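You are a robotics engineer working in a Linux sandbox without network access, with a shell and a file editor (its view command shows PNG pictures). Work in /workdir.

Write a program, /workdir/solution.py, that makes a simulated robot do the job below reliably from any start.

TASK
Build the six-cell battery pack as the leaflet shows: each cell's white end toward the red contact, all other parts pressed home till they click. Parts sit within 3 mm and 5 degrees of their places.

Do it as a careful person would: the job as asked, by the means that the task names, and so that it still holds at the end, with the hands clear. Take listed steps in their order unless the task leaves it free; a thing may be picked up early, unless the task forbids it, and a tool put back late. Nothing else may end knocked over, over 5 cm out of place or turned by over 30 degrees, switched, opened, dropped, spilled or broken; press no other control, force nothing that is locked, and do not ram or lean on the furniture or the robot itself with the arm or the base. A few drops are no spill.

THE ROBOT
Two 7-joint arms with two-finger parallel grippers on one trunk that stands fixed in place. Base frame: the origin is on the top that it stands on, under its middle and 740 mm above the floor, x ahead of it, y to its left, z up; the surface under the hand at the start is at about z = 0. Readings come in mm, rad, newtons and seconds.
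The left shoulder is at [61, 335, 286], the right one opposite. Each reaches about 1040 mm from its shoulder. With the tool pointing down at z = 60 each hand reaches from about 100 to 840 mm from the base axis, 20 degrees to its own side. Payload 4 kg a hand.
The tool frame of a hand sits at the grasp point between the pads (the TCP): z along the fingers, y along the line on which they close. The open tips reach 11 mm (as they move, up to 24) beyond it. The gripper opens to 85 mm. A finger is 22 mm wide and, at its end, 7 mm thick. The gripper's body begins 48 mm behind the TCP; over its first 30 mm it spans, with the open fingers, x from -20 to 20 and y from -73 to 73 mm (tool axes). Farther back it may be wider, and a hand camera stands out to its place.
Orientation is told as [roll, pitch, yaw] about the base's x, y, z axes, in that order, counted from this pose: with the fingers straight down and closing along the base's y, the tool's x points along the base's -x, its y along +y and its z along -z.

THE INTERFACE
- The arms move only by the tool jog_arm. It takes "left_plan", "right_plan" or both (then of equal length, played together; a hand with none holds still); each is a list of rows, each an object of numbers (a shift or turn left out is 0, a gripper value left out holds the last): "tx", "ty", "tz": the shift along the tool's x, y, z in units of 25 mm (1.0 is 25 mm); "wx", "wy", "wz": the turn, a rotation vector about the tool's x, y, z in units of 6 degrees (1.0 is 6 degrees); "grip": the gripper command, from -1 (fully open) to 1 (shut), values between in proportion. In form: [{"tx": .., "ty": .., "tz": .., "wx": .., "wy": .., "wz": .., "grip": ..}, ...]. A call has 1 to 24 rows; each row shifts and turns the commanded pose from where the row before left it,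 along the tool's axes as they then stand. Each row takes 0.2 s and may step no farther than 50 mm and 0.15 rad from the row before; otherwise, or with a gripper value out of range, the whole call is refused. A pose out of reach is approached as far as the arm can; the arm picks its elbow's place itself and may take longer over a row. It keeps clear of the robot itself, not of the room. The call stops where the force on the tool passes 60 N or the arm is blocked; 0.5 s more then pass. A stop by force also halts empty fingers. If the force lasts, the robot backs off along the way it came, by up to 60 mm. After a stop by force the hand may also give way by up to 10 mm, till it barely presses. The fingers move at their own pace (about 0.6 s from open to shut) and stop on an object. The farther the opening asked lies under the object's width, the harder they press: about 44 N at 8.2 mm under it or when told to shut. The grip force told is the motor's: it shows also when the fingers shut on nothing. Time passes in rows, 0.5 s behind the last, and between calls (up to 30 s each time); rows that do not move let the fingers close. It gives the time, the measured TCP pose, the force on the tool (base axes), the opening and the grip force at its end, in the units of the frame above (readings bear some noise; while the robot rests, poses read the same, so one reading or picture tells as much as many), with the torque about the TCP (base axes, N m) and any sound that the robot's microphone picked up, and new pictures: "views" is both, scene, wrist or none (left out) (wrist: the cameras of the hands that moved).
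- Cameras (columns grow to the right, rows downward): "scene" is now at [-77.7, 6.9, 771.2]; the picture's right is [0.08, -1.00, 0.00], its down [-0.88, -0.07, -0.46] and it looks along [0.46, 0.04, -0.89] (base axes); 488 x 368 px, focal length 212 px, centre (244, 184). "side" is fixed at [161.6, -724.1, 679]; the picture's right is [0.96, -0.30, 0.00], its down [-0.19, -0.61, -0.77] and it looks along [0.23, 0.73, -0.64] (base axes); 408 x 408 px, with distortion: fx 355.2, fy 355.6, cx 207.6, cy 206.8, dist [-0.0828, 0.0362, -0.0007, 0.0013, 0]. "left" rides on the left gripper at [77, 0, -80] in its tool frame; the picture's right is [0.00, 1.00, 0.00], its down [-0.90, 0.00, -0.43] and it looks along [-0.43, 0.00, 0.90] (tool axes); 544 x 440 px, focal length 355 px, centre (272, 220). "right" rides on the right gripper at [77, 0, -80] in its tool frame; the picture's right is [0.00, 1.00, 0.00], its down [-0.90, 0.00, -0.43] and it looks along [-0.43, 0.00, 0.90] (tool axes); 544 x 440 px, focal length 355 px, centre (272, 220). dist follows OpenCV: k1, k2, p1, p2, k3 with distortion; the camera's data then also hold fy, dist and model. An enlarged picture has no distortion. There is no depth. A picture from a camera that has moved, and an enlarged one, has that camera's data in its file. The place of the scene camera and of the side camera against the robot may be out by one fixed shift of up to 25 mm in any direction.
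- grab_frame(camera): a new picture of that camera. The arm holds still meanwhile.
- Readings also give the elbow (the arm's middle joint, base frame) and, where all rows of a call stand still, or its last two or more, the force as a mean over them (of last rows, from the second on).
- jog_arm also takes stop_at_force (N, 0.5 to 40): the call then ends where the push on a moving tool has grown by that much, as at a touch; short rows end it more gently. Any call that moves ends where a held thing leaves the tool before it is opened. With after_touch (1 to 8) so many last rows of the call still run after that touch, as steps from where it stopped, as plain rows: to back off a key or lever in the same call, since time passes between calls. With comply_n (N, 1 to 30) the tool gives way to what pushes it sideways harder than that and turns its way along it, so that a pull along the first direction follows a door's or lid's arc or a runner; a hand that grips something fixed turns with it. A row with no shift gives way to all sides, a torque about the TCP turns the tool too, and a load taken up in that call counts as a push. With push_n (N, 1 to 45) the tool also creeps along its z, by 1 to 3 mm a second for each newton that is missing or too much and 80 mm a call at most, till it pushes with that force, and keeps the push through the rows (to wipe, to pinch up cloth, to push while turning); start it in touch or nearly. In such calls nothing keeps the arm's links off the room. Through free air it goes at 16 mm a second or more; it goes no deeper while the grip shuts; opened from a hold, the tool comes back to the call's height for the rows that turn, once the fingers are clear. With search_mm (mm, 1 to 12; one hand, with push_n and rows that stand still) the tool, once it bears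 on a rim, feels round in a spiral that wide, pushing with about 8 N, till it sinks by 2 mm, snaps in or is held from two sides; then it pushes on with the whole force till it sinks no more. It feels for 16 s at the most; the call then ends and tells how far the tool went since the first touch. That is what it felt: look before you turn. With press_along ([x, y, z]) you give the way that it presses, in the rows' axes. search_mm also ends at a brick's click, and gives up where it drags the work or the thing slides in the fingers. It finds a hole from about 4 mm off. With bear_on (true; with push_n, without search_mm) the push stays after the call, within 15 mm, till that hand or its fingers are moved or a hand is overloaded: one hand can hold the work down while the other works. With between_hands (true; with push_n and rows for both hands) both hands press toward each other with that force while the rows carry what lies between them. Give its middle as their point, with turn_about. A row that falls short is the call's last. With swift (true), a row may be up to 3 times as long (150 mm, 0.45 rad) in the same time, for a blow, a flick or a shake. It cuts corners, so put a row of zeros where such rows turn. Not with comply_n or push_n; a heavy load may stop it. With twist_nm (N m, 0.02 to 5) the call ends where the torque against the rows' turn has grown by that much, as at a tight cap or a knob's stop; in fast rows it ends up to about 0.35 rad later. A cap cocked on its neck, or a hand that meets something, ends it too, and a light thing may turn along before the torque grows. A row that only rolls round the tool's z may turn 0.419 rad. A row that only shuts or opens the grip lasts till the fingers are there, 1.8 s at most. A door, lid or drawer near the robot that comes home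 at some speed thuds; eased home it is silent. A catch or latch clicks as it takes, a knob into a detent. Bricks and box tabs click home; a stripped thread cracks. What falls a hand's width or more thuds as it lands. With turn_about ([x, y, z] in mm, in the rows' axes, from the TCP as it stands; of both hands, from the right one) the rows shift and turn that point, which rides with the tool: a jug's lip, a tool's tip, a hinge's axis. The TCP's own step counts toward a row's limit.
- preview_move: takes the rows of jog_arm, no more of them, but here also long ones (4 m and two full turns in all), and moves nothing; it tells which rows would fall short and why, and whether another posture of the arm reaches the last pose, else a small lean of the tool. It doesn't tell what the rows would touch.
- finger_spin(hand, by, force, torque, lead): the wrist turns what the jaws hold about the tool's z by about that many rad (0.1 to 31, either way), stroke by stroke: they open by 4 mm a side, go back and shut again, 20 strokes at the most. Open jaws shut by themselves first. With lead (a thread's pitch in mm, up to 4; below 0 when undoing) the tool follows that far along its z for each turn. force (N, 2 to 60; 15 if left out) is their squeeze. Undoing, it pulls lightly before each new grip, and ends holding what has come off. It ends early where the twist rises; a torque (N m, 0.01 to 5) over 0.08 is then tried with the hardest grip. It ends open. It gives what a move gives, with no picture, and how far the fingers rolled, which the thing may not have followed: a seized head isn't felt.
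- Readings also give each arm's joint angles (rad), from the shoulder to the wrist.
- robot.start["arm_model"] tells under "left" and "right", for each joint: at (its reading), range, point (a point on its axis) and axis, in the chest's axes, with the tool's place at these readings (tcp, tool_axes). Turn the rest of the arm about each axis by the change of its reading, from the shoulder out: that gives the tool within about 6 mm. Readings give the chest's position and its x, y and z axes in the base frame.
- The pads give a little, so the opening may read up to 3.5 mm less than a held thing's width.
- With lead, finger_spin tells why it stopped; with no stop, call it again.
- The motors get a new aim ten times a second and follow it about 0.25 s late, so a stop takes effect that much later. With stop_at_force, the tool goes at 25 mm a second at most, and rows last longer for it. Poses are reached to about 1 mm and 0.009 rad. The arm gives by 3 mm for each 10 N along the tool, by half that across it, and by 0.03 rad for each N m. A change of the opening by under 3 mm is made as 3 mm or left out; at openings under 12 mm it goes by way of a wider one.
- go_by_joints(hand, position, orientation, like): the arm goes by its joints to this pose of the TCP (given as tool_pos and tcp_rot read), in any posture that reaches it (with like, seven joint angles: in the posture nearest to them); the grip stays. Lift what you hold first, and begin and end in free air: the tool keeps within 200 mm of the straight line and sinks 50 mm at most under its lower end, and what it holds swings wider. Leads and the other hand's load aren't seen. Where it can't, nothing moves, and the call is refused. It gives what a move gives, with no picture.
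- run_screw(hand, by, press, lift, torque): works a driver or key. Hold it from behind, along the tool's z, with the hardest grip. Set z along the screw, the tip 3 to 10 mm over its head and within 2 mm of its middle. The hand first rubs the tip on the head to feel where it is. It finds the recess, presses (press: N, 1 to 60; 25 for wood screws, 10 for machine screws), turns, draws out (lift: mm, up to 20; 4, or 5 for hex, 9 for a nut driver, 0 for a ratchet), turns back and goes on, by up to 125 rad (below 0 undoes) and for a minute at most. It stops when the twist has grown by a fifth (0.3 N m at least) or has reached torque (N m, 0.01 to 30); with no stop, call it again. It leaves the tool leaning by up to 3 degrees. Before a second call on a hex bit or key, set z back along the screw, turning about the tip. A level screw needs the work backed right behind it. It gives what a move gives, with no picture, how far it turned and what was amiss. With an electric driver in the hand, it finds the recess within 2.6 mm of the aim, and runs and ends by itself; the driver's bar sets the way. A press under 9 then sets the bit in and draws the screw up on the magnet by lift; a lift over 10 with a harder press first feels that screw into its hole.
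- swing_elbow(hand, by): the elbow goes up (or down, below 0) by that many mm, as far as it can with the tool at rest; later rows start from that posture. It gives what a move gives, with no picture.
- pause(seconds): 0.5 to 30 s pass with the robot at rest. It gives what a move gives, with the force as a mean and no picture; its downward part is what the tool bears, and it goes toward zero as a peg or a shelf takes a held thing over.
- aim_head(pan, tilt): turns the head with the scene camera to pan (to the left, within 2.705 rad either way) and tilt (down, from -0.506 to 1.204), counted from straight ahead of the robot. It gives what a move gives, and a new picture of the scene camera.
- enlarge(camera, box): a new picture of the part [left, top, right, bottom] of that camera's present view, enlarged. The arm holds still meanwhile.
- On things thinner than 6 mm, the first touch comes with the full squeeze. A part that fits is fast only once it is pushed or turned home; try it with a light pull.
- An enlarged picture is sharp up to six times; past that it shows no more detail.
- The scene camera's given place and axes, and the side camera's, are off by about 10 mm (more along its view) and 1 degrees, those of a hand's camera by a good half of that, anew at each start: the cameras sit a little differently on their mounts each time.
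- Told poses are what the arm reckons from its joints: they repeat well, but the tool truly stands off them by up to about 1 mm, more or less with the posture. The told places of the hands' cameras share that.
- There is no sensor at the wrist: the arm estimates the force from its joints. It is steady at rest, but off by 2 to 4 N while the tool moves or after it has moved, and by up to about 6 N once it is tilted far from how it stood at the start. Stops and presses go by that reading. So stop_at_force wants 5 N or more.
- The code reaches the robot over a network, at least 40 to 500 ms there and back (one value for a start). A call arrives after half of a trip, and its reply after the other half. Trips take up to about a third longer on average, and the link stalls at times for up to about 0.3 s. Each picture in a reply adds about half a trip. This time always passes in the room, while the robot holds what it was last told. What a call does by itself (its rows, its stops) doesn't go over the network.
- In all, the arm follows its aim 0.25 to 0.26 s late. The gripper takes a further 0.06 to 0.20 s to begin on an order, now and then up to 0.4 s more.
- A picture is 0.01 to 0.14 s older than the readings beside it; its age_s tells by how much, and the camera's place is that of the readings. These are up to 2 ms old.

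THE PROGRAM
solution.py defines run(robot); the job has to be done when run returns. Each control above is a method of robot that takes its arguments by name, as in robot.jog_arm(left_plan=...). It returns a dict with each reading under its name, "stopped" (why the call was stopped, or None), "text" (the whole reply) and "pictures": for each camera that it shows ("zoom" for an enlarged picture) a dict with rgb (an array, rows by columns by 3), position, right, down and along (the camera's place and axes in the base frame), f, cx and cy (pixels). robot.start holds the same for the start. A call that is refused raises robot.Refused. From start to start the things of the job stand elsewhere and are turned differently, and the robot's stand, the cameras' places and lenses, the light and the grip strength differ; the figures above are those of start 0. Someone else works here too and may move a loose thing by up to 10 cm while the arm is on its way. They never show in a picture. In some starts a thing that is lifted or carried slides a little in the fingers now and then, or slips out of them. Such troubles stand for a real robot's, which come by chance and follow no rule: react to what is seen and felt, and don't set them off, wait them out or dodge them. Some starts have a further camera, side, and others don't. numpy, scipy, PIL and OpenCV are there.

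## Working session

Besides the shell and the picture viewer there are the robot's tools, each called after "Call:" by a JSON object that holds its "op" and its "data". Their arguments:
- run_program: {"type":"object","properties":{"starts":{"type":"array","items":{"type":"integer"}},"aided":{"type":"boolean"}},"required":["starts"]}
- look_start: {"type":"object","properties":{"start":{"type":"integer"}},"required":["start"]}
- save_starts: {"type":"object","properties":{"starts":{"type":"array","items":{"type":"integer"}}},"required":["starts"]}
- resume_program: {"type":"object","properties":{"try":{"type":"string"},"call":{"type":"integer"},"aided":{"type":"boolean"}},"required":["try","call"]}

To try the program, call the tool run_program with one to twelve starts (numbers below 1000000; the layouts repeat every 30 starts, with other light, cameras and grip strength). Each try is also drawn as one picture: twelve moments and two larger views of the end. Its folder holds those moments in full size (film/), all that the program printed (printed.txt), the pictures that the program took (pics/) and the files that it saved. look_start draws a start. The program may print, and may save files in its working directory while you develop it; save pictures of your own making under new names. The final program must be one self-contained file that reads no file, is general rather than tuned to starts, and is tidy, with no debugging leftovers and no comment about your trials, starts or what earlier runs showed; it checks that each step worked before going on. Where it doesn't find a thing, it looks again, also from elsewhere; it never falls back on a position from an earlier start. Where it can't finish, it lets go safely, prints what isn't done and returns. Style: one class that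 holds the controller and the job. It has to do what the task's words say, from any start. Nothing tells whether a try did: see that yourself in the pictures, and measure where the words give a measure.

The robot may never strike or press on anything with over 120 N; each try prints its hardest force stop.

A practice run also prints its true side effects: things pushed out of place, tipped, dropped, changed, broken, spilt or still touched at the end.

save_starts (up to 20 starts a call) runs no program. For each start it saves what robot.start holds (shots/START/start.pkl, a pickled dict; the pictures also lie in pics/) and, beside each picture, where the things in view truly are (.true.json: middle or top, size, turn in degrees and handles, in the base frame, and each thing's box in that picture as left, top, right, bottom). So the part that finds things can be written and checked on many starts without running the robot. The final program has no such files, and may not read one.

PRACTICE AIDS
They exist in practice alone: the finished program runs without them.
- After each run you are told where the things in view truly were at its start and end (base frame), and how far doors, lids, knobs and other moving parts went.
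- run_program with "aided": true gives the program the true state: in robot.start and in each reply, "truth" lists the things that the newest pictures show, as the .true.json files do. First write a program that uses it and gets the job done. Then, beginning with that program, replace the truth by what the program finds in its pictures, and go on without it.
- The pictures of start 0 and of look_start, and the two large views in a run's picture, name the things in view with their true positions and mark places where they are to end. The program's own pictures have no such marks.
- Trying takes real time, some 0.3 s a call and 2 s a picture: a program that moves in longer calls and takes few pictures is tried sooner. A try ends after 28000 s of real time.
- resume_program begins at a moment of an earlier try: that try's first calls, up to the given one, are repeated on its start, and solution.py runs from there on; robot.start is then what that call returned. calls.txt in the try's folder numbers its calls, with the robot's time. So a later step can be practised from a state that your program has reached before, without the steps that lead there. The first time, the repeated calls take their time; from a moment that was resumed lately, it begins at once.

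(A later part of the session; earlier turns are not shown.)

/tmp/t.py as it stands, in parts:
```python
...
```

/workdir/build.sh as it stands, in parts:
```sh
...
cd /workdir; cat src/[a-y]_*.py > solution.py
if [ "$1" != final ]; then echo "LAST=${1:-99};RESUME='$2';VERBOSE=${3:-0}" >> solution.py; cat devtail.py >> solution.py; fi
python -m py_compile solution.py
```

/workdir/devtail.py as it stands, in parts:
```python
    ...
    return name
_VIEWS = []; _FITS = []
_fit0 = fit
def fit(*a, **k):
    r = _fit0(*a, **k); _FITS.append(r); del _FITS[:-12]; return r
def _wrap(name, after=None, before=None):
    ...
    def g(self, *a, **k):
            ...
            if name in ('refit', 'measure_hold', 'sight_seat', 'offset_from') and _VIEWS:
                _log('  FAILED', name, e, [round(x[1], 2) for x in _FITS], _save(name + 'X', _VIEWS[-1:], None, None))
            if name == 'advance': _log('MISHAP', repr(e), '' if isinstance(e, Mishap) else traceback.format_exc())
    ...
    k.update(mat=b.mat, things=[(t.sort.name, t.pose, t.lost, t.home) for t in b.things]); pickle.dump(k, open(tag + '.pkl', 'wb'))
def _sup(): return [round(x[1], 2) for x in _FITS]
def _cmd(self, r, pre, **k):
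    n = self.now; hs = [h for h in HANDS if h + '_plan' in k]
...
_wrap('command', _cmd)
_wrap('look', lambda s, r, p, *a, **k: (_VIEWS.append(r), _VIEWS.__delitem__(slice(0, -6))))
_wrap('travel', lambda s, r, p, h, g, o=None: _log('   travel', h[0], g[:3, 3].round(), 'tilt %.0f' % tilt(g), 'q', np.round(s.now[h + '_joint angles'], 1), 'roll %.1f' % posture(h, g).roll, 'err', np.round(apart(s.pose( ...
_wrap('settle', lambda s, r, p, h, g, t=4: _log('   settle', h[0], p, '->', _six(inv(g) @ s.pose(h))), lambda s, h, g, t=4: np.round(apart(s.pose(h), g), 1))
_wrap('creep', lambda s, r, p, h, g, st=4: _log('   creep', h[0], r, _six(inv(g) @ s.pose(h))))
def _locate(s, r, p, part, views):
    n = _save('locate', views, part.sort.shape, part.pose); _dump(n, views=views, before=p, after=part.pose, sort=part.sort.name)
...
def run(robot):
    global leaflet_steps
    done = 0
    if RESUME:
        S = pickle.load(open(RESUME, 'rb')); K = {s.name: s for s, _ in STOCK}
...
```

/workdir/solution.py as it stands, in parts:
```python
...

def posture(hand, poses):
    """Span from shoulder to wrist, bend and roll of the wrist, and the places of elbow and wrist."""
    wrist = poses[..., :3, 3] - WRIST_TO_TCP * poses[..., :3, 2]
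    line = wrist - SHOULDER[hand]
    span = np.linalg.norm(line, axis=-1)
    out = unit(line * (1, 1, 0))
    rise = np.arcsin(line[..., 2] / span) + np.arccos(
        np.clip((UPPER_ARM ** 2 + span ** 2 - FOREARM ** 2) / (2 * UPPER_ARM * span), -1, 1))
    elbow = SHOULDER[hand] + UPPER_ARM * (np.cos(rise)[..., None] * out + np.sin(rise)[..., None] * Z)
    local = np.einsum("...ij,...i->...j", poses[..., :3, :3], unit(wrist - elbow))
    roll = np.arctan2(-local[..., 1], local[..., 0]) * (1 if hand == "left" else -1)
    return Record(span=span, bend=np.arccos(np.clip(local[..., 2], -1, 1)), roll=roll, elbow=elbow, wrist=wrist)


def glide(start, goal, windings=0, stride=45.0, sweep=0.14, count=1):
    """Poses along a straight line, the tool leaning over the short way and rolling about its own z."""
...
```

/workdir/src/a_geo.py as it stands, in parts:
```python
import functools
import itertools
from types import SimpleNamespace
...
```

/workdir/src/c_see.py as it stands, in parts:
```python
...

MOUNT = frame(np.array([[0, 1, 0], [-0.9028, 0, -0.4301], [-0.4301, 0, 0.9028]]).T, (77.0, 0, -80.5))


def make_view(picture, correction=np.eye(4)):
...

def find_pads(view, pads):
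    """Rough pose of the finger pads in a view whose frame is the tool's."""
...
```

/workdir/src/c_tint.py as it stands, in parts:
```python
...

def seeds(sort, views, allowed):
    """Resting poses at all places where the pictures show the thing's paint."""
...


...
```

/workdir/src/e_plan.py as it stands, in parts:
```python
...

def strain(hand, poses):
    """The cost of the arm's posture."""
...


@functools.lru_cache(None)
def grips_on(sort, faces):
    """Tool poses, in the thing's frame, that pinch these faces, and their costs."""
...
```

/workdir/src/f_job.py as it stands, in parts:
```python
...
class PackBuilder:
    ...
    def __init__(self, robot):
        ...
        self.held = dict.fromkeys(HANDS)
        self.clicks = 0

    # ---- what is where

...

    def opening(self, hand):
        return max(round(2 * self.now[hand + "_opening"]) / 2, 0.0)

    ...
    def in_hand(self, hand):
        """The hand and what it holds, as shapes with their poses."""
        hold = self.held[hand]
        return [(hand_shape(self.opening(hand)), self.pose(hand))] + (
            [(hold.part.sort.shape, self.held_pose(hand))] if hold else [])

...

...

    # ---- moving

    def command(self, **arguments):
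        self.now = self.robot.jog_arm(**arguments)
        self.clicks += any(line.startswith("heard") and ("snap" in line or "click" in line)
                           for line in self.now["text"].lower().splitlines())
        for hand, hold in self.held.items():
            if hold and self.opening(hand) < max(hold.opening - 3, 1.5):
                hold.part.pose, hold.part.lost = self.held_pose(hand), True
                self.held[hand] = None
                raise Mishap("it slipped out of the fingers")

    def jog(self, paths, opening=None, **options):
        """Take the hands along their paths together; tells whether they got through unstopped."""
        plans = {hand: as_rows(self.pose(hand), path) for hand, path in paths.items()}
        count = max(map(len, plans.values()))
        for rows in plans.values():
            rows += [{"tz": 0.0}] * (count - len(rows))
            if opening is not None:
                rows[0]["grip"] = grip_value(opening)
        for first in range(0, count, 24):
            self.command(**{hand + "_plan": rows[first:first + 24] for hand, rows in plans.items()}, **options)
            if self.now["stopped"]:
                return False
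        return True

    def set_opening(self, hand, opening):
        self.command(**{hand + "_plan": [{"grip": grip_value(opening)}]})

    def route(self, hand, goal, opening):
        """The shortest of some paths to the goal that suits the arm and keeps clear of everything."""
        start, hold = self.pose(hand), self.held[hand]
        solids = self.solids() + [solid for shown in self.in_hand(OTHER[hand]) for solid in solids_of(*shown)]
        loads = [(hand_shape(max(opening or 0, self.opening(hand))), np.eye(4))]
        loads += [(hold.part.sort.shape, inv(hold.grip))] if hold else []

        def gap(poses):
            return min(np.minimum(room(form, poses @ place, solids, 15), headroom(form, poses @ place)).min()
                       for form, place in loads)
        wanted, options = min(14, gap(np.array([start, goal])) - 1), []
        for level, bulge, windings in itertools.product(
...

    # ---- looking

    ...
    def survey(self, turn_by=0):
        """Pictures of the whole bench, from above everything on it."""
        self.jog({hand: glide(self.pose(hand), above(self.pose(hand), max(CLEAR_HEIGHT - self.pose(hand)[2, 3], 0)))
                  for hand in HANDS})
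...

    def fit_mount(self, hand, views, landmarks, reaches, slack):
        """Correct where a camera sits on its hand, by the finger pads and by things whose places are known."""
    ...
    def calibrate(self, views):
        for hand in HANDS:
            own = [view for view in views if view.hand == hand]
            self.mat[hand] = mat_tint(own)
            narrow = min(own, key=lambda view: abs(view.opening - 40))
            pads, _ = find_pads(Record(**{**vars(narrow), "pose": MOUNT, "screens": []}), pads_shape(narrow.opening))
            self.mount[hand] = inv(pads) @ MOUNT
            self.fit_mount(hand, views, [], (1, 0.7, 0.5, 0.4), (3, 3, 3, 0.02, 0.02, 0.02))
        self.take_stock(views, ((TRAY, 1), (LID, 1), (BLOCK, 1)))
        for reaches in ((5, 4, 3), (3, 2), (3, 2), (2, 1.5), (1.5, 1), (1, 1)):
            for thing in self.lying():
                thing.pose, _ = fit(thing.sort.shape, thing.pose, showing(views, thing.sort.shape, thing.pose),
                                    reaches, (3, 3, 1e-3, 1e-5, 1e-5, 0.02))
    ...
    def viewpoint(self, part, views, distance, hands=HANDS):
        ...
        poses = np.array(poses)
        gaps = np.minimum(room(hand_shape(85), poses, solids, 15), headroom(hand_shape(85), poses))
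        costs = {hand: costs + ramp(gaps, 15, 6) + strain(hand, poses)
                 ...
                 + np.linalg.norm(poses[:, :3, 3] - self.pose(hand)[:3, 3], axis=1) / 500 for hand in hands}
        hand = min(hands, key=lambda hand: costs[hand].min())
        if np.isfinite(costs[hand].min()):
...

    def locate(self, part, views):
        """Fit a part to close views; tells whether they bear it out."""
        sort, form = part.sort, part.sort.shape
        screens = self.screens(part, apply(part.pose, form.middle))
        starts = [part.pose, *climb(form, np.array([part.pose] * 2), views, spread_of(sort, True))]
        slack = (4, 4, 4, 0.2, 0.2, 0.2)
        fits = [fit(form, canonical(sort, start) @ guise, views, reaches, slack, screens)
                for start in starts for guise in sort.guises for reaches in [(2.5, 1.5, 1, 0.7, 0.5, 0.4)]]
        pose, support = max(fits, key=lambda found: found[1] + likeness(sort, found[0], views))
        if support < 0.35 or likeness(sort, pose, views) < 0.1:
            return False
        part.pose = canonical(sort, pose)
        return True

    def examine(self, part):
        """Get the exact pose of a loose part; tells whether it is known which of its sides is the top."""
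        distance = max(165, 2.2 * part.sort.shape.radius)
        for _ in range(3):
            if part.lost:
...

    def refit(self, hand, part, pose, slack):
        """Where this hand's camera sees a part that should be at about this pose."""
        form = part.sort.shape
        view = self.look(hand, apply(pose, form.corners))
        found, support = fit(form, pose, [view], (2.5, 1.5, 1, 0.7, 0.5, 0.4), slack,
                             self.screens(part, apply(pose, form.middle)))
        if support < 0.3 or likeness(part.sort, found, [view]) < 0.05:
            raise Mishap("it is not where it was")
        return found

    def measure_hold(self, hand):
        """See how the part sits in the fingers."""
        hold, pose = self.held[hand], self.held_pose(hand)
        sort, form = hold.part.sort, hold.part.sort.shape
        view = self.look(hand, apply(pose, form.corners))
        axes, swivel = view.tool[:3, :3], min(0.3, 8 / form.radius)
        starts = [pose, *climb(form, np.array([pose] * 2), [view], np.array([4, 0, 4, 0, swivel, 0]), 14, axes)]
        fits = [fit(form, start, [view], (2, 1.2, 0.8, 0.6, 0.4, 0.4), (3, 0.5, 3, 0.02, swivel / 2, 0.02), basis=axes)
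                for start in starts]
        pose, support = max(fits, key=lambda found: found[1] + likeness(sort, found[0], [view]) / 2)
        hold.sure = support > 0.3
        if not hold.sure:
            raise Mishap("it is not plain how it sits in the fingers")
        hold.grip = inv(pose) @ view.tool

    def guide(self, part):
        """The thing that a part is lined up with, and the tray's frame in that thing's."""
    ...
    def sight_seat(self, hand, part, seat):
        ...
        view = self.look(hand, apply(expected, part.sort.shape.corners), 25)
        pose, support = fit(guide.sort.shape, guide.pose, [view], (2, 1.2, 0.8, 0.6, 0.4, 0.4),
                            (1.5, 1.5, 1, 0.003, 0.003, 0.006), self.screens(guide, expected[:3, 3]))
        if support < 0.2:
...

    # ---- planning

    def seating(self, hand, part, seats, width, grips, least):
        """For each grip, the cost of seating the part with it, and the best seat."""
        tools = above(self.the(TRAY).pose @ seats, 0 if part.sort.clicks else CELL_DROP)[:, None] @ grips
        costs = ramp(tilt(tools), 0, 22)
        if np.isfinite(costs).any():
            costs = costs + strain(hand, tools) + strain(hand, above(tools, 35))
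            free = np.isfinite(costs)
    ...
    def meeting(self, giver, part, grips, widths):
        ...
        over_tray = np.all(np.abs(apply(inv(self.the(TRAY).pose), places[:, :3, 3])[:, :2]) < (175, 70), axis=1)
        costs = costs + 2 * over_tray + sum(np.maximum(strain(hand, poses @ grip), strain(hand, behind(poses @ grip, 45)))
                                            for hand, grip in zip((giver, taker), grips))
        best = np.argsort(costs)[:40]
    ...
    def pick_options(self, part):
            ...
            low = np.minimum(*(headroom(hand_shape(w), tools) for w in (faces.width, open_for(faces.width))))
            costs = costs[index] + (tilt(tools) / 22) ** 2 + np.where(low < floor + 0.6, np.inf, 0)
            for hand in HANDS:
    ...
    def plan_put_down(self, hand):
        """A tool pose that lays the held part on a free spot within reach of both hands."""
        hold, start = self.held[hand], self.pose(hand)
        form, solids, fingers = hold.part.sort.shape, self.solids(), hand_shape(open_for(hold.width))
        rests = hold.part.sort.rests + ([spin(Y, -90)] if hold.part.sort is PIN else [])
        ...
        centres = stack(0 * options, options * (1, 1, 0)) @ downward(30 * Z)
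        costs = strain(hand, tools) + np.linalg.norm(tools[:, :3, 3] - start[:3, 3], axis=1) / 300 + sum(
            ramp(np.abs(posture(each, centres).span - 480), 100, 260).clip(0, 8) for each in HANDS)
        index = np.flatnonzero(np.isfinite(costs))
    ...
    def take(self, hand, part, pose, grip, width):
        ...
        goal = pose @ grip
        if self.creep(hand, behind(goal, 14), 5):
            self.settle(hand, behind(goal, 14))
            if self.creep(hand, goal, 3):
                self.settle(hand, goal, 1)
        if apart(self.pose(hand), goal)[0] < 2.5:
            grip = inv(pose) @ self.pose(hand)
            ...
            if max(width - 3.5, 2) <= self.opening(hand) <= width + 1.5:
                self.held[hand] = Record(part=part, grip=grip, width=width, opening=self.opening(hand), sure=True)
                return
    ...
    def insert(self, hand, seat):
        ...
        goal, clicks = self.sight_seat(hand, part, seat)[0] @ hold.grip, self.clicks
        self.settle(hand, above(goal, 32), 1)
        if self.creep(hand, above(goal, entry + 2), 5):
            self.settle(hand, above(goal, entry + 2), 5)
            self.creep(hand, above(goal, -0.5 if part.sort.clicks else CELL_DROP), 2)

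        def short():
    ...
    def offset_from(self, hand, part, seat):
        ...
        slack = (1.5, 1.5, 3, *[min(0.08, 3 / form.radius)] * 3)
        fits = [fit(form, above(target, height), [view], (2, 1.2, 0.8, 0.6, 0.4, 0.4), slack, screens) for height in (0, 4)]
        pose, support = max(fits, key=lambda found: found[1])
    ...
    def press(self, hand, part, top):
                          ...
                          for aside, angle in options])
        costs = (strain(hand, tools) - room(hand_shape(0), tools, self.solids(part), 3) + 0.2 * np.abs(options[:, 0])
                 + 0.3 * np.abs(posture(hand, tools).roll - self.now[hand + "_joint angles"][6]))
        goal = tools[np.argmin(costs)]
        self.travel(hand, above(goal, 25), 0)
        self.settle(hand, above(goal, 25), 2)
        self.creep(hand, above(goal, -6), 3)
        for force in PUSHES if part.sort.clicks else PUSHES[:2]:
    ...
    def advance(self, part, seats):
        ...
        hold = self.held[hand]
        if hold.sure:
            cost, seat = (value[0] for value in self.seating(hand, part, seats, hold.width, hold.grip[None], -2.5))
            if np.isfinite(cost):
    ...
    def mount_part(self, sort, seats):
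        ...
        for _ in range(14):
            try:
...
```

```bash
cd /workdir && cat > src/d_arm.py <<'E'


# --------------------------------------------------------------------------
# The arms: their joints with the elbow up, and straight paths as rows for jog_arm
# --------------------------------------------------------------------------

SIDE = {"left": 1, "right": -1}
SHOULDER = {hand: np.array([60.0, 330.0 * side, 285.8]) for hand, side in SIDE.items()}
UPPER_ARM, FOREARM, WRIST_TO_TCP = 420.8, 314.4, 309.5


def links(hand, angles):
    """The frames of the elbow and of the tool for a stack of joint angles."""
    side, poses = SIDE[hand], [np.eye(4)]
    offsets = SHOULDER[hand], 0 * Z, 11.7 * side * Y, UPPER_ARM * Z - 12.8 * side * Y, FOREARM * Z, 0 * Z, 0 * Z
    for offset, axis, angle in zip(offsets, (-side * Z, Y, side * Z, Y, side * Z, Y, side * Z), np.transpose(angles)):
        poses.append(poses[-1] @ stack(angle[:, None] * axis, offset))
    return poses[4], poses[7] @ shift(WRIST_TO_TCP * Z) @ spin(Z, 180)


def span_of(hand, poses):
    """The line from the shoulder to the wrist, and its length."""
    line = poses[..., :3, 3] - WRIST_TO_TCP * poses[..., :3, 2] - SHOULDER[hand]
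    return line, np.linalg.norm(line, axis=-1)


def postures(hand, poses):
    """Joint angles that reach the poses with the elbow at its highest, with the wrist bent one way and the other."""
    def corner(a, b, opposite):
        return np.arccos(np.clip((a ** 2 + b ** 2 - opposite ** 2) / (2 * a * b), -1, 1))
    side, (line, span) = SIDE[hand], span_of(hand, poses)
    heading = np.arctan2(line[..., 1], line[..., 0])
    lean = np.arccos(line[..., 2] / span) - corner(UPPER_ARM, span, FOREARM)
    elbow = np.pi - corner(UPPER_ARM, FOREARM, span)
    across = unit(np.cross(Z, line))
    along = np.sin(lean + elbow)[..., None] * np.cross(across, Z) + np.cos(lean + elbow)[..., None] * Z
    local = np.stack([np.cross(across, along), across, along], axis=-2) @ poses[..., :3, :3]
    return np.stack([np.stack([
        -side * heading, lean, 0 * lean, elbow, side * np.arctan2(way * local[..., 1, 2], way * local[..., 0, 2]),
        way * np.arccos(np.clip(local[..., 2, 2], -1, 1)), side * np.arctan2(-way * local[..., 2, 1], way * local[..., 2, 0])
    ], axis=-1) for way in (1, -1)])


def glide(start, goal, stride=45.0, sweep=0.14):
    """Poses along a straight line, the tool turning the short way."""
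    way, vector = goal[:3, 3] - start[:3, 3], rotvec(inv(start) @ goal)
    count = int(np.ceil(max(np.linalg.norm(way) / stride, np.linalg.norm(vector) / sweep, 1)))
    shares = np.arange(1, count + 1)[:, None] / count
    return list(stack(0 * shares * Z, shares * way) @ start @ stack(shares * vector, 0 * Z))


def as_rows(start, poses):
    rows = []
    for a, b in zip([start, *poses], poses):
        step = inv(a) @ b
        values = np.r_[step[:3, 3] / 25, np.degrees(rotvec(step)) / 6]
        rows.append(dict(zip(("tx", "ty", "tz", "wx", "wy", "wz"), map(float, values))))
    return rows


def grip_value(opening):
    return float(np.clip(1 - opening / 42.6, -1, 1))
E
cat > exp.py <<'E'
np.set_printoptions(precision=2, suppress=True, linewidth=200)
def run(robot):
    now=robot.start
    def pose(h):
        axes = Rotation.from_euler("xyz", now[h + "_tcp_rot"]).as_matrix()
        return frame(axes * (-1, 1, -1), now[h + "_tool_pos"])
    def six(p): return np.r_[p[:3, 3], np.degrees(rotvec(p))].round(2)
    def go(h,g,way=0):
        nonlocal now
        q=postures(h,g)[way];t=now['t'];q0=np.array(now[h+'_joint angles'])
        try: now=robot.go_by_joints(hand=h,position=g[:3,3].tolist(),orientation=Rotation.from_matrix(g[:3,:3]*(-1,1,-1)).as_euler('xyz').tolist(),like=q.tolist())
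        except robot.Refused as e: print('REFUSED',e);return
        print('go',h[0],'dt %.1f'%(now['t']-t),'dqmax %.2f'%np.abs(q-q0).max(),'q',q,'dq',np.array(now[h+'_joint angles'])-q,'err',six(inv(g)@pose(h)),[l for l in now['text'].split('\n') if not l.startswith(('left', 'right', 't:', 'chest', 'head'))])
    def jog(h,rows,g,**k):
        nonlocal now
        now=robot.jog_arm(**{h+'_plan':rows},**k);print('  ',six(inv(g)@pose(h))[:3],six(inv(g)@pose(h))[3:],end='')
    go('right',downward((280,-500,320),60))
    go('left',downward((280,500,320),0))
    g=downward((350,50,130),30);go('left',g)
    print('zero rows');
    for k in range(3): jog('left',[{'tz':0.}],g)
    print('\nsteps x .3')
    for k in range(8): jog('left',[{'tx':.3/25}],g)
    print('\nsteps x -.3')
    for k in range(8): jog('left',[{'tx':-.3/25}],g)
    print('\ndown 10')
    for k in range(6): jog('left',[{'tz':10/25}],shift(0,0,-10*(k+1))@g)
    g=shift(0,0,-60)@g
    print('\nintegrating trims');aim=g
    for k in range(5):
        new=aim@inv(pose('left'))@g;jog('left',as_rows(aim,[new]),g);aim=new
    print('\nwait');now=robot.pause(seconds=2);print(six(inv(g)@pose('left')))
    go('left',downward((350,50,130),150));go('left',downward((350,50,130),210))
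    go('left',downward((300,0,130),30)@spin(X,45))
    go('right',downward((320,-110,130),-30)@spin(X,-45))
    go('right',downward((280,-500,320),60))
    go('left',downward((200,250,120),0,-50),1)
    go('left',downward((400,-100,120),0))
E
cat src/a_geo.py src/d_arm.py exp.py > solution.py; cat src/a_geo.py src/d_arm.py > /tmp/t.py; cat >> /tmp/t.py <<'E'
r=np.random.default_rng(0)
for h in HANDS:
    P=np.array([downward((r.uniform(200,450),r.uniform(-200,200),100),r.uniform(0,360),r.uniform(-50,50))@spin(X,r.uniform(-30,30)) for _ in range(50)])
    Q=postures(h,P)
    for q in Q: print(np.max([apart(a,b) for a,b in zip(links(h,q)[1],P)],axis=0))
E
python /tmp/t.py
```

```text
[8.96366793e+01 4.18198529e-14]
[8.96366793e+01 4.45409065e-14]
[1.10000000e+00 7.90858318e-14]
[1.10000000e+00 7.90858318e-14]
```

Call:
{"op": "run_program", "data": {"starts": [0]}}

```text
start 0: the program ran to its end; ended at 96 s after 41 calls; force stops 0; side effects: none; picture: runs/016_start0/film.png
truly, at the start (base frame, mm): lithium cell middle [288.0, 392.0, 17.0], turned -100.0 degrees; lithium cell middle [336.0, 383.0, 17.0], turned 80.0 degrees; lithium cell middle [383.0, 375.0, 17.0], turned -100.0 degrees; lithium cell middle [272.0, 301.0, 17.0], turned 80.0 degrees; lithium cell middle [319.0, 293.0, 17.0], turned 80.0 degrees; lithium cell middle [366.0, 284.0, 17.0], turned -100.0 degrees; blue contact bridge middle [566.0, -324.0, 3.0], turned -169.0 degrees; red contact bridge middle [582.0, -256.0, 3.0], turned 129.0 degrees; white contact bridge middle [210.0, -235.0, 3.0], turned 169.0 degrees; white contact bridge middle [286.0, -267.0, 3.0], turned 91.0 degrees; protection board middle [556.0, 43.0, 4.0], turned -90.0 degrees; yellow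 fuse middle [190.0, 93.0, 3.0], turned -97.0 degrees; white thermal switch middle [294.0, -321.0, 3.0], turned -170.0 degrees; battery lid middle [314.0, 4.0, 7.0], turned -87.0 degrees; locking pin middle [513.0, -196.0, 7.0], turned 152.0 degrees; locking pin middle [270.0, -225.0, 7.0], turned 125.0 degrees
truly, at the end (base frame, mm): lithium cell middle [288.0, 392.0, 17.0], turned -100.0 degrees; lithium cell middle [336.0, 383.0, 17.0], turned 80.0 degrees; lithium cell middle [383.0, 375.0, 17.0], turned -100.0 degrees; lithium cell middle [272.0, 301.0, 17.0], turned 80.0 degrees; lithium cell middle [319.0, 293.0, 17.0], turned 80.0 degrees; lithium cell middle [366.0, 284.0, 17.0], turned -100.0 degrees; blue contact bridge middle [566.0, -324.0, 3.0], turned -169.0 degrees; red contact bridge middle [582.0, -256.0, 3.0], turned 129.0 degrees; white contact bridge middle [210.0, -235.0, 3.0], turned 169.0 degrees; white contact bridge middle [286.0, -267.0, 3.0], turned 91.0 degrees; protection board middle [556.0, 43.0, 4.0], turned -90.0 degrees; yellow fuse middle [190.0, 93.0, 3.0], turned -97.0 degrees; white thermal switch middle [294.0, -321.0, 3.0], turned -170.0 degrees; battery lid middle [247.0, -11.0, 7.0], turned -86.0 degrees; locking pin middle [513.0, -196.0, 7.0], turned 152.0 degrees; locking pin middle [270.0, -225.0, 7.0], turned 125.0 degrees
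   -0.   -0.    0.01] err [ 0.2   0.35  0.1   0.23 -0.17  0.13] []
go l dt 15.4 dqmax 4.97 q [-0.66 -0.06 -0.    1.88 -0.    1.33 -2.48] dq [ 0.14 -0.01  0.12  0.    0.01 -0.   -0.02] err [-0.3  -0.4  -0.3  -0.23  0.11  0.  ] []
go l dt 13.6 dqmax 4.35 q [0.77 0.45 0.   1.92 0.   0.77 1.85] dq [ 0.02 -0.    0.03  0.   -0.01  0.    0.  ] err [-0.32  0.16 -0.2  -0.12 -0.29 -0.31] []
zero rows
   [-0.2   0.35 -0.1 ] [-0.12 -0.29 -0.31]   [-0.2   0.35 -0.1 ] [-0.12 -0.29 -0.31]   [-0.2   0.35 -0.1 ] [-0.12 -0.29 -0.31]
steps x .3
   [-0.25  0.43 -0.1 ] [-0.12 -0.29 -0.31]   [ 0.71 -0.63 -0.5 ] [-0.12 -0.29 -0.31]   [ 1.39 -0.01  0.  ] [-0.12 -0.29 -0.31]   [ 1.25  0.03 -0.1 ] [-0.12 -0.29 -0.31]   [ 1.25  0.03 -0.1 ] [-0.12 -0.29 -0.31]   [ 1.25  0.03 -0.1 ] [-0.12 -0.29 -0.31]   [2.34 0.54 0.  ] [-0.12 -0.29 -0.31]   [2.26 0.49 0.  ] [-0.12 -0.29 -0.31]
steps x -.3
   [2.26 0.49 0.  ] [-0.12 -0.29 -0.31]   [2.26 0.49 0.  ] [-0.12 -0.29 -0.31]   [ 1.25  0.03 -0.1 ] [-0.12 -0.29 -0.31]   [ 1.25  0.03 -0.1 ] [-0.12 -0.29 -0.31]   [ 1.25  0.03 -0.1 ] [-0.12 -0.29 -0.31]   [ 1.25  0.03 -0.1 ] [-0.12 -0.29 -0.31]   [ 0.34 -0.38  0.  ] [-0.12 -0.29 -0.31]   [ 0.34 -0.38  0.  ] [-0.12 -0.29 -0.31]
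down 10
   [-0.14  0.04  0.3 ] [-0.23 -0.29 -0.31]   [ 0.07  0.27 -0.5 ] [-0.12 -0.29 -0.31]   [-0.04 -0.14  0.4 ] [-0.23 -0.29 -0.31]   [ 0.21 -0.57  0.  ] [-0.12 -0.29 -0.31]   [0.05 0.72 0.1 ] [ 0.06 -0.11  0.21]   [0.52 0.3  0.2 ] [ 0.06 -0.11  0.21]
integrating trims
   [-0.79 -0.23 -0.2 ] [ 0.17 -0.12 -0.31]   [0.21 0.24 0.  ] [-0.    0.4   0.21]   [0.45 0.03 0.1 ] [-0.29 -0.29 -0.31]   [ 0.24 -0.21  0.3 ] [ 0.11 -0.11  0.21]   [-0.57 -0.21 -0.9 ] [-0.12  0.4   0.21]
wait
[-0.83 -0.36 -0.7  -0.12  0.4   0.21]
go l dt 7.3 dqmax 2.14 q [ 0.77  0.45  0.    1.92 -0.    0.77 -0.24] dq [-0.    0.    0.   -0.   -0.    0.    0.01] err [-0.27 -0.07  0.3  -0.11 -0.11 -0.  ] []
go l dt 4.2 dqmax 1.06 q [ 0.77  0.45  0.    1.92 -0.    0.77 -1.29] dq [ 0.01 -0.    0.02  0.   -0.02 -0.01  0.02] err [ 0.32 -0.16  0.2  -0.17 -0.11  0.  ] []
REFUSED it found no way there; nothing moved
REFUSED it found no way there; nothing moved
go r dt 2.0 dqmax 0.02 q [-0.66 -0.06 -0.    1.88 -0.    1.33 -1.44] dq [-0.02 -0.   -0.01  0.   -0.   -0.    0.01] err [ 0.1   0.17  0.2   0.11 -0.17  0.13] []
REFUSED it found no way there; nothing moved
go l dt 11.8 dqmax 3.51 q [0.9  0.74 0.   1.4  0.   1.01 2.24] dq [-0.    0.   -0.01 -0.    0.01  0.   -0.  ] err [ 0.   -0.4  -0.1   0.   -0.11  0.  ] []
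```

```bash
cd /workdir && python - <<'E'
import re
def sub(f, a, b, cnt=1):
    s=open(f).read(); assert s.count(a)>=1, (f,a[:60]); assert cnt==0 or s.count(a)==cnt,(a[:60],s.count(a)); open(f,'w').write(s.replace(a,b))
def between(f, a, b, new):
    s=open(f).read(); i=s.index(a); j=s.index(b,i) if b else len(s); open(f,'w').write(s[:i]+new+s[j:])
open('ed.py','w').write('''def sub(f, a, b, cnt=1):
    f='/workdir/'+f; s=open(f).read(); assert s.count(a)>=1, (f,a[:60]); assert cnt==0 or s.count(a)==cnt,(a[:60],s.count(a)); open(f,'w').write(s.replace(a,b))
def between(f, a, b, new):
    f='/workdir/'+f; s=open(f).read(); i=s.index(a); j=s.index(b,i) if b else len(s); open(f,'w').write(s[:i]+new+s[j:])
A,B,C,T,D,P,J=('src/'+n+'.py' for n in ('a_geo','b_things','c_see','c_tint','d_arm','e_plan','f_job'))
''')
P='src/e_plan.py';J='src/f_job.py';D='src/d_arm.py'
between(P,'def strain(hand','@functools.lru_cache(None)\ndef grips_on','''def posture(hand, poses):
    """The better joint angles for each pose, and their cost."""
    angles, span = postures(hand, poses), span_of(hand, poses)[1]
    swivel, bend, roll = np.moveaxis(np.abs(angles[..., 4:]), -1, 0)
    costs = ramp(swivel, 1.8, 2.8) + ramp(bend, 0.5, 0.22) + ramp(bend, 1.6, 1.95) + ramp(roll, 2.4, 2.9)
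    rank = np.minimum(costs, 20) + 0.01 * swivel + 20 * (np.maximum(swivel, roll) > 3.04)
    return (np.where((rank[0] < rank[1])[..., None], *angles),
            costs.min(axis=0) + ramp(span, 300, 252) + ramp(span, 620, 722))


def strain(hand, poses):
    return posture(hand, poses)[1]


''')
between(D,'def glide','def as_rows','''def ways(start, end):
    """Series of joint angles from one posture to another, straight or by a raised arm, the quickest first."""
    def raised(share, by):
        angles = start + share * (end - start)
        return angles + by * np.array([0, -1, 0, 0, 0, np.cos(angles[4]), 0])
    found = [[start, end]] + [[start, *(raised(share, by) for share in shares), end] for by in (0.15, 0.3, 0.5, 0.75)
                              for shares in ([0.5], [0], [1], [0.2, 0.8], [0, 0.7], [0.3, 1], [0, 1])]
    return sorted((np.array(way) for way in found if all(abs(stop[5]) < 2 and stop[1] > -0.45 for stop in way[1:-1])),
                  key=lambda way: np.sum(0.5 + np.abs(np.diff(way, axis=0)).max(axis=1)))


def sweep(hand, start, end):
    """Tool poses, close together, on the straight way of the joints."""
    count = int(np.abs(end - start) @ (40, 40, 25, 35, 20, 25, 8) / 1.5) + 3
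    return tool_poses(hand, np.linspace(start, end, count))


def glide(start, goal, stride=45.0, swerve=0.14):
    """Poses along a straight line, the tool turning the short way."""
    way, vector = goal[:3, 3] - start[:3, 3], rotvec(inv(start) @ goal)
    count = int(np.ceil(max(np.linalg.norm(way) / stride, np.linalg.norm(vector) / swerve, 1)))
    shares = np.arange(1, count + 1)[:, None] / count
    return list(stack(0 * shares * Z, shares * way) @ start @ stack(shares * vector, 0 * Z))


''')
between(D,'def links','def span_of','''def tool_poses(hand, angles):
    """The poses of the tool for a stack of joint angles."""
    side, poses = SIDE[hand], np.eye(4)
    offsets = SHOULDER[hand], 0 * Z, 11.7 * side * Y, UPPER_ARM * Z - 12.8 * side * Y, FOREARM * Z, 0 * Z, 0 * Z
    for offset, axis, angle in zip(offsets, (-side * Z, Y, side * Z, Y, side * Z, Y, side * Z), np.transpose(angles)):
        poses = poses @ stack(angle[:, None] * axis, offset)
    return poses @ shift(WRIST_TO_TCP * Z) @ spin(Z, 180)


''')
sub(J,'''        self.clicks = 0

''','''        self.aim = {hand: self.pose(hand) for hand in HANDS}
        self.clicks = self.setbacks = 0

''')
sub(J,'''    def opening(self, hand):''','''    def angles(self, hand):
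        return np.array(self.now[hand + "_joint angles"])

    def opening(self, hand):''')
between(J,'    # ---- moving','    # ---- looking','''    # ---- moving

    def heed(self, reply):
        """Take in the readings after a move: what clicked, and whether the fingers still hold their parts."""
        self.now = reply
        self.clicks += any(line.startswith("heard") and ("snap" in line or "click" in line)
                           for line in reply["text"].lower().splitlines())
        for hand, hold in self.held.items():
            if hold and self.opening(hand) < max(hold.opening - 3, 1.5):
                hold.part.pose, hold.part.lost = self.held_pose(hand), True
                self.held[hand] = None
                raise Mishap("it slipped out of the fingers")

    def jog(self, hand, goals, stride=12.0, **options):
        """Go in straight lines through the goals; tells whether nothing stopped the hand."""
        distance, angle = apart(self.aim[hand], self.pose(hand))
        path = [self.aim[hand] if distance < 1.5 and angle < 0.8 else self.pose(hand)]
        for goal in goals:
            path += glide(path[-1], goal, stride, stride / 100)
        rows, self.aim[hand] = as_rows(path), path[-1]
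        for first in range(0, len(rows), 24):
            self.heed(self.robot.jog_arm(**{hand + "_plan": rows[first:first + 24]}, **options))
            if self.now["stopped"]:
                return False
        return True

    def set_opening(self, hand, opening):
        self.heed(self.robot.jog_arm(**{hand + "_plan": [{"grip": grip_value(opening)}]}))

    def routes(self, hand, goal):
        """The ways to the goal, as joint angles, that keep clear of everything."""
        start, end, hold = self.angles(hand), posture(hand, goal)[0], self.held[hand]
        solids = self.solids() + [solid for shown in self.in_hand(OTHER[hand]) for solid in solids_of(*shown)]
        loads = [(hand_shape(self.opening(hand)), np.eye(4))]
        loads += [(hold.part.sort.shape, inv(hold.grip))] if hold else []

        def gaps(poses):
            return np.min([np.minimum(room(form, poses @ place, solids, 20), headroom(form, poses @ place) - 15)
                           for form, place in loads], axis=0)
        ends = tool_poses(hand, np.array([start, end]))
        tightest = gaps(ends) - 2

        def clear(poses):
            places = poses[:, :3, 3]
            wanted = (tightest + 0.1 * np.linalg.norm(places[:, None] - ends[:, :3, 3], axis=2)).min(axis=1)
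            straight = np.linalg.norm(places - np.linspace(places[0], places[-1], len(places)), axis=1).max() < 180
            return straight and np.all(gaps(poses) >= np.minimum(wanted, 18))
        for way in ways(start, end):
            if all(clear(sweep(hand, *leg)) for leg in zip(way, way[1:])):
                yield way[1:]

    def follow(self, hand, way, goal):
        for angles, pose in zip(way, [*tool_poses(hand, way)[:-1], goal]):
            self.heed(self.robot.go_by_joints(
                hand=hand, position=pose[:3, 3].tolist(), like=angles.tolist(),
                orientation=Rotation.from_matrix(pose[:3, :3] * (-1, 1, -1)).as_euler("xyz").tolist()))
            self.aim[hand] = pose
            if apart(self.pose(hand), pose)[0] > 6:
                raise Mishap("the arm did not get to its goal")

    def travel(self, hand, goal, opening=None):
        """Go a long way through free air, with the fingers as narrow as they are at either end."""
        if opening is not None and opening < self.opening(hand) - 2:
            self.set_opening(hand, opening)
        for skip in range(4):
            way = next(itertools.islice(self.routes(hand, goal), 2 * skip, None), None)
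            if way is not None:
                with contextlib.suppress(self.robot.Refused):
                    self.follow(hand, way, goal)
                    break
        else:
            raise Mishap("there is no free way for the arm")
        if opening is not None and opening > self.opening(hand) + 2:
            self.set_opening(hand, opening)

    def effort(self, hand, poses):
        """The cost of going to each pose: the arm's strain there, and how far its joints have to turn."""
        angles, costs = posture(hand, poses)
        return costs + 0.5 * np.abs(angles - self.angles(hand)).max(axis=-1)

    def park(self, hand):
        if np.linalg.norm(self.pose(hand)[:3, 3] - PARKING[hand]) > 30:
            poses = np.array([downward(PARKING[hand], yaw) for yaw in range(0, 360, 20)])
            self.travel(hand, poses[np.argmin(self.effort(hand, poses))])

    def creep(self, hand, *goals, stride=4.0):
        """Go slowly through near goals; tells whether nothing was touched."""
        return self.jog(hand, goals, stride, stop_at_force=TOUCH)

    def withdraw(self, hand, way):
        """Move off straight, also when a push has left the arm's aim deeper than the tool."""
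        goal = shift(way) @ self.pose(hand)
        for _ in range(4):
            self.jog(hand, [goal])
            if apart(self.pose(hand), goal)[0] < 6:
                return

    def push(self, hand, force, **options):
        """Press straight down; tells whether something clicked."""
        clicks = self.clicks
        self.heed(self.robot.jog_arm(**{hand + "_plan": [{"tz": 0.0}] * 6}, push_n=force,
                                     press_along=(-self.pose(hand)[2, :3]).tolist(), **options))
        return self.clicks > clicks

''')
between(D,'def as_rows','def grip_value','''def as_rows(path):
    rows = []
    for a, b in zip(path, path[1:]):
        step = inv(a) @ b
        values = np.r_[step[:3, 3] / 25, np.degrees(rotvec(step)) / 6]
        rows.append(dict(zip(("tx", "ty", "tz", "wx", "wy", "wz"), map(float, values))))
    return rows


''')
sub('src/a_geo.py','import functools\n','import contextlib\nimport functools\n')
between(J,'        self.jog({hand: glide(self.pose(hand), above(self.pose(hand), max(CLEAR','    def fit_mount','''        for hand in HANDS:
            if self.pose(hand)[2, 3] < CLEAR_HEIGHT - 5:
                self.jog(hand, [above(self.pose(hand), CLEAR_HEIGHT - self.pose(hand)[2, 3])], 40)
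        views = []
        for *places, opening in SURVEY:
            for hand, (x, y, yaw) in zip(HANDS, places):
                self.travel(hand, downward((x, y, CLEAR_HEIGHT), yaw + turn_by), opening)
                views.append(self.view_of(hand, self.robot.grab_frame(camera=hand)["pictures"][hand]))
        return views

''')
between(J,'        gaps = np.minimum(room(hand_shape(85), poses','        hand = min(hands','''        gaps = np.min([np.minimum(room(hand_shape(width), poses, solids, 15), headroom(hand_shape(width), poses) - 10)
                       for width in (13, 85)], axis=0)
        costs = {hand: costs + ramp(gaps, 15, 6) + self.effort(hand, poses) + self.whim(poses) for hand in hands}
''')
sub(J,'''    # ---- planning

''','''    # ---- planning

    def whim(self, poses):
        """A cost that leads to other choices after each setback."""
        weights = np.random.default_rng(self.setbacks).normal(size=(3, 4)) * (1.5, 1.5, 1.5, 0.01)
        return min(self.setbacks, 3) * (1 + np.sin(np.sum(poses[..., :3, :] * weights, axis=(-1, -2))))

''')
sub(J,'''        costs = costs + 2 * over_tray + sum(np.maximum(strain(hand, poses @ grip), strain(hand, behind(poses @ grip, 45)))
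                                            for hand, grip in zip((giver, taker), grips))''','''        costs = costs + 2 * over_tray + self.whim(poses) + sum(
            np.maximum(strain(hand, poses @ grip), strain(hand, behind(poses @ grip, 45)))
            for hand, grip in zip((giver, taker), grips))''')
sub(J,'''            costs = costs[index] + (tilt(tools) / 22) ** 2 + np.where(low < floor + 0.6, np.inf, 0)''','''            costs = costs[index] + (tilt(tools) / 22) ** 2 + self.whim(tools) + np.where(low < floor + 0.6, np.inf, 0)
            costs += apart(roll, np.eye(4))[1] / 30''')
sub(J,'ramp(np.abs(posture(each, centres).span - 480), 100, 260)','ramp(np.abs(span_of(each, centres)[1] - 480), 100, 260)')
sub(J,'costs = strain(hand, tools) + np.linalg.norm(tools[:, :3, 3] - start[:3, 3], axis=1) / 300 + sum(','costs = self.effort(hand, tools) + self.whim(tools) + sum(')
sub(J,'''        hold, start = self.held[hand], self.pose(hand)
        form, solids, fingers''','''        hold = self.held[hand]
        form, solids, fingers''')
sub(J,'''        if self.creep(hand, behind(goal, 14), 5):
            self.settle(hand, behind(goal, 14))
            if self.creep(hand, goal, 3):
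                self.settle(hand, goal, 1)
''','''        self.creep(hand, behind(goal, 25), goal)
''')
sub(J,'''opening=self.opening(hand), sure=True)''','''opening=self.opening(hand), sure=True,
                                         setbacks=self.setbacks)''')
sub(J,'self.creep(hand, goal, 3)\n        self.let_go','self.creep(hand, goal, stride=3)\n        self.let_go')
sub(J,'''        self.settle(hand, above(goal, 32), 1)
        if self.creep(hand, above(goal, entry + 2), 5):
            self.settle(hand, above(goal, entry + 2), 5)
            self.creep(hand, above(goal, -0.5 if part.sort.clicks else CELL_DROP), 2)
''','''        if self.creep(hand, above(goal, 28), above(goal, entry + 2)):
            self.creep(hand, above(goal, -0.5 if part.sort.clicks else CELL_DROP), stride=2)
''')
sub(J,'''        costs = (strain(hand, tools) - room(hand_shape(0), tools, self.solids(part), 3) + 0.2 * np.abs(options[:, 0])
                 + 0.3 * np.abs(posture(hand, tools).roll - self.now[hand + "_joint angles"][6]))''','''        costs = self.effort(hand, tools) - room(hand_shape(0), tools, self.solids(part), 3) + 0.2 * np.abs(options[:, 0])''')
sub(J,'''        self.settle(hand, above(goal, 25), 2)
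        self.creep(hand, above(goal, -6), 3)''','''        self.creep(hand, above(goal, -6), stride=3)''')
sub(J,'        if hold.sure:\n            cost, seat','        if hold.sure and self.setbacks < hold.setbacks + 2:\n            cost, seat')
sub(J,'''        for _ in range(14):
            try:''','''        self.setbacks = 0
        for _ in range(14):
            try:''')
sub(J,'''                print(f"{sort.name}: {mishap}")
''','''                print(f"{sort.name}: {mishap}")
                self.setbacks += 1
''')
# fitting
between(J,'    def locate(self','    def examine','''    def locate(self, part, views):
        """Fit a part to close views; tells whether they bear it out."""
        sort, form = part.sort, part.sort.shape
        screens, slack = self.screens(part, apply(part.pose, form.middle)), (4, 4, 4, 0.2, 0.2, 0.2)
        starts = [part.pose, *climb(form, np.array([part.pose] * 2), views, spread_of(sort, True))]
        starts = [canonical(sort, start) @ guise for start in starts for guise in sort.guises]
        pose, _ = best_fit(sort, starts, views, slack, screens)
        for _ in range(2):
            for view in views:
                own, _ = fit(form, pose, [view], (1.5, 1, 0.6, 0.4), (1, 1, 0.3, 1e-5, 1e-5, 1e-5), screens, view.pose[:3, :3])
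                view.pose = pose @ inv(own) @ view.pose
            pose, support = best_fit(sort, [pose @ guise for guise in sort.guises], views, slack, screens, reaches=FINE[2:])
        if support < 0.4 or likeness(sort, pose, views) < 0.1:
            return False
        part.pose = canonical(sort, pose)
        return True

''')
between(J,'    def refit(self','    def guide','''    def refit(self, hand, part, pose, slack):
        """Where this hand's camera sees a part that should be at about this pose."""
        form = part.sort.shape
        view, screens = self.look(hand, apply(pose, form.corners), 10), self.screens(part, apply(pose, form.middle))
        found, support = best_fit(part.sort, [pose, *nudged(form, pose, view, screens, 6)], [view], slack, screens)
        if support < 0.4 or likeness(part.sort, found, [view]) < 0.05:
            raise Mishap("it is not where it was")
        return found

    def measure_hold(self, hand):
        """See how the part sits in the fingers."""
        hold, pose = self.held[hand], self.held_pose(hand)
        sort, form = hold.part.sort, hold.part.sort.shape
        view = self.look(hand, apply(pose, form.corners))
        axes, swivel = view.tool[:3, :3], min(0.3, 8 / form.radius)
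        starts = [pose, *climb(form, np.array([pose] * 2), [view], np.array([4, 0, 4, 0, swivel, 0]), 14, axes)]
        pose, support = best_fit(sort, starts, [view], (3, 0.5, 3, 0.02, swivel / 2, 0.02), basis=axes)
        hold.sure = support > 0.3
        if not hold.sure:
            raise Mishap("it is not plain how it sits in the fingers")
        hold.grip = inv(pose) @ view.tool

''')
sub(J,'''        pose, support = fit(guide.sort.shape, guide.pose, [view], (2, 1.2, 0.8, 0.6, 0.4, 0.4),
                            (1.5, 1.5, 1, 0.003, 0.003, 0.006), self.screens(guide, expected[:3, 3]))''','''        form, screens = guide.sort.shape, self.screens(guide, expected[:3, 3])
        pose, support = max((fit(form, start, [view], FINE, (1.5, 1.5, 1, 0.003, 0.003, 0.006), screens)
                             for start in (guide.pose, *nudged(form, guide.pose, view, screens, 4))),
                            key=lambda found: found[1])''')
sub(J,'[view], (2, 1.2, 0.8, 0.6, 0.4, 0.4), slack, screens) for height','[view], FINE, slack, screens) for height')
sub('src/c_see.py','(77.0, 0, -80.5))\n','(77.0, 0, -80.5))\nFINE = (2.2, 1.4, 0.9, 0.6, 0.4, 0.4)\n')
sub('src/c_see.py','def find_pads','''def nudged(form, pose, view, screens, reach):
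    """The two poses, shifted across the view by up to `reach`, whose edges lie best on the picture's."""
    index = visible_edges(form, pose, view, screens)
    index = index[::len(index) // 200 + 1]
    if len(index) < 5:
        return []
    points, along = apply(pose, form.at[index]), form.along[index] @ pose[:3, :3].T
    offsets = grid(*[np.arange(-reach, reach + 0.1, 0.6)] * 2) @ view.pose[:3, :2].T
    blur = float(np.clip(round(0.4 * view.f / apply(inv(view.pose), points)[:, 2].mean()), 1, 3))
    offsets = offsets[np.argsort(-edge_score(view, points + offsets[:, None], along, blur))]
    second = np.argmax(np.linalg.norm(offsets - offsets[0], axis=1) > 1.5)
    return [shift(offset) @ pose for offset in offsets[[0, second]]]


def find_pads''')
sub('src/c_tint.py','def seeds(','''def best_fit(sort, starts, views, slack, screens=(), basis=np.eye(3), reaches=FINE):
    """The fit, from several starts, that edges and colours together bear out best."""
    return max((fit(sort.shape, start, views, reaches, slack, screens, basis) for start in starts),
               key=lambda found: found[1] + likeness(sort, found[0], views) / 2)


def seeds(''')
# dev tail
V='devtail.py'
sub(V,"def _sup(): return [round(x[1], 2) for x in _FITS]","def _sup(): return '(' + ' '.join('%.0f' % (100 * x[1]) for x in _FITS[-6:]) + ')'")
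sub(V,"[round(x[1], 2) for x in _FITS], _save(name + 'X', _VIEWS[-1:], None, None))","_sup(), _save(name + 'X', _VIEWS[-1:], _FORM[0], max(_FITS, key=lambda f: f[1])[0] if _FITS else None))")
sub(V,"r = _fit0(*a, **k); _FITS","r = _fit0(*a, **k); _FORM[0] = a[0]; _FITS")
sub(V,"_VIEWS = []; _FITS = []","_VIEWS = []; _FITS = []; _FORM = [None]")
between(V,'def _cmd(',"_wrap('look'",'''class _Spy:
    def __init__(s, r): s.r = r; s.start = r.start; s.Refused = r.Refused
    def __getattr__(s, name):
        def call(**k):
            try: n = getattr(s.r, name)(**k)
            except s.r.Refused as e: _log('     REFUSED', name, e, np.round(k.get('position', 0)), np.round(k.get('like', 0), 1)); raise
            if name in ('jog_arm', 'go_by_joints'):
                h = k.get('hand') or next(h for h in HANDS if h + '_plan' in k)
                extra = [l for l in n['text'].split('\\n') if l and not l.startswith(('left', 'right', 't:', 'chest', 'head'))]
                opts = {a: b for a, b in k.items() if a in ('push_n', 'search_mm')}
                if n['stopped'] or extra or opts or VERBOSE: _log('     cmd', h[0], opts or '', n[h + '_tool_pos'], 'F', n[h + '_force'], 'w', n[h + '_opening'], *extra)
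            return n
        return call
''')
between(V,"_wrap('travel'","def _locate",'''def _follow(s, r, p, h, way, g):
    dq = np.abs(s.angles(h) - way[-1]).max()
    if VERBOSE or dq > 0.3: _log('   go', h[0], len(way), g[:3, 3].round(), 'tilt %.0f' % tilt(g), 'q', np.round(s.angles(h), 1), 'dq %.1f' % dq)
_wrap('follow', _follow)
_wrap('creep', lambda s, r, p, h, *g, **k: (VERBOSE or not r) and _log('   creep', h[0], r, _six(inv(g[-1]) @ s.pose(h))))
''')
sub(V,"    done = 0\n","    done = 0; robot = _Spy(robot)\n")
E
./build.sh 5 && echo ok
```

```text
ok
```

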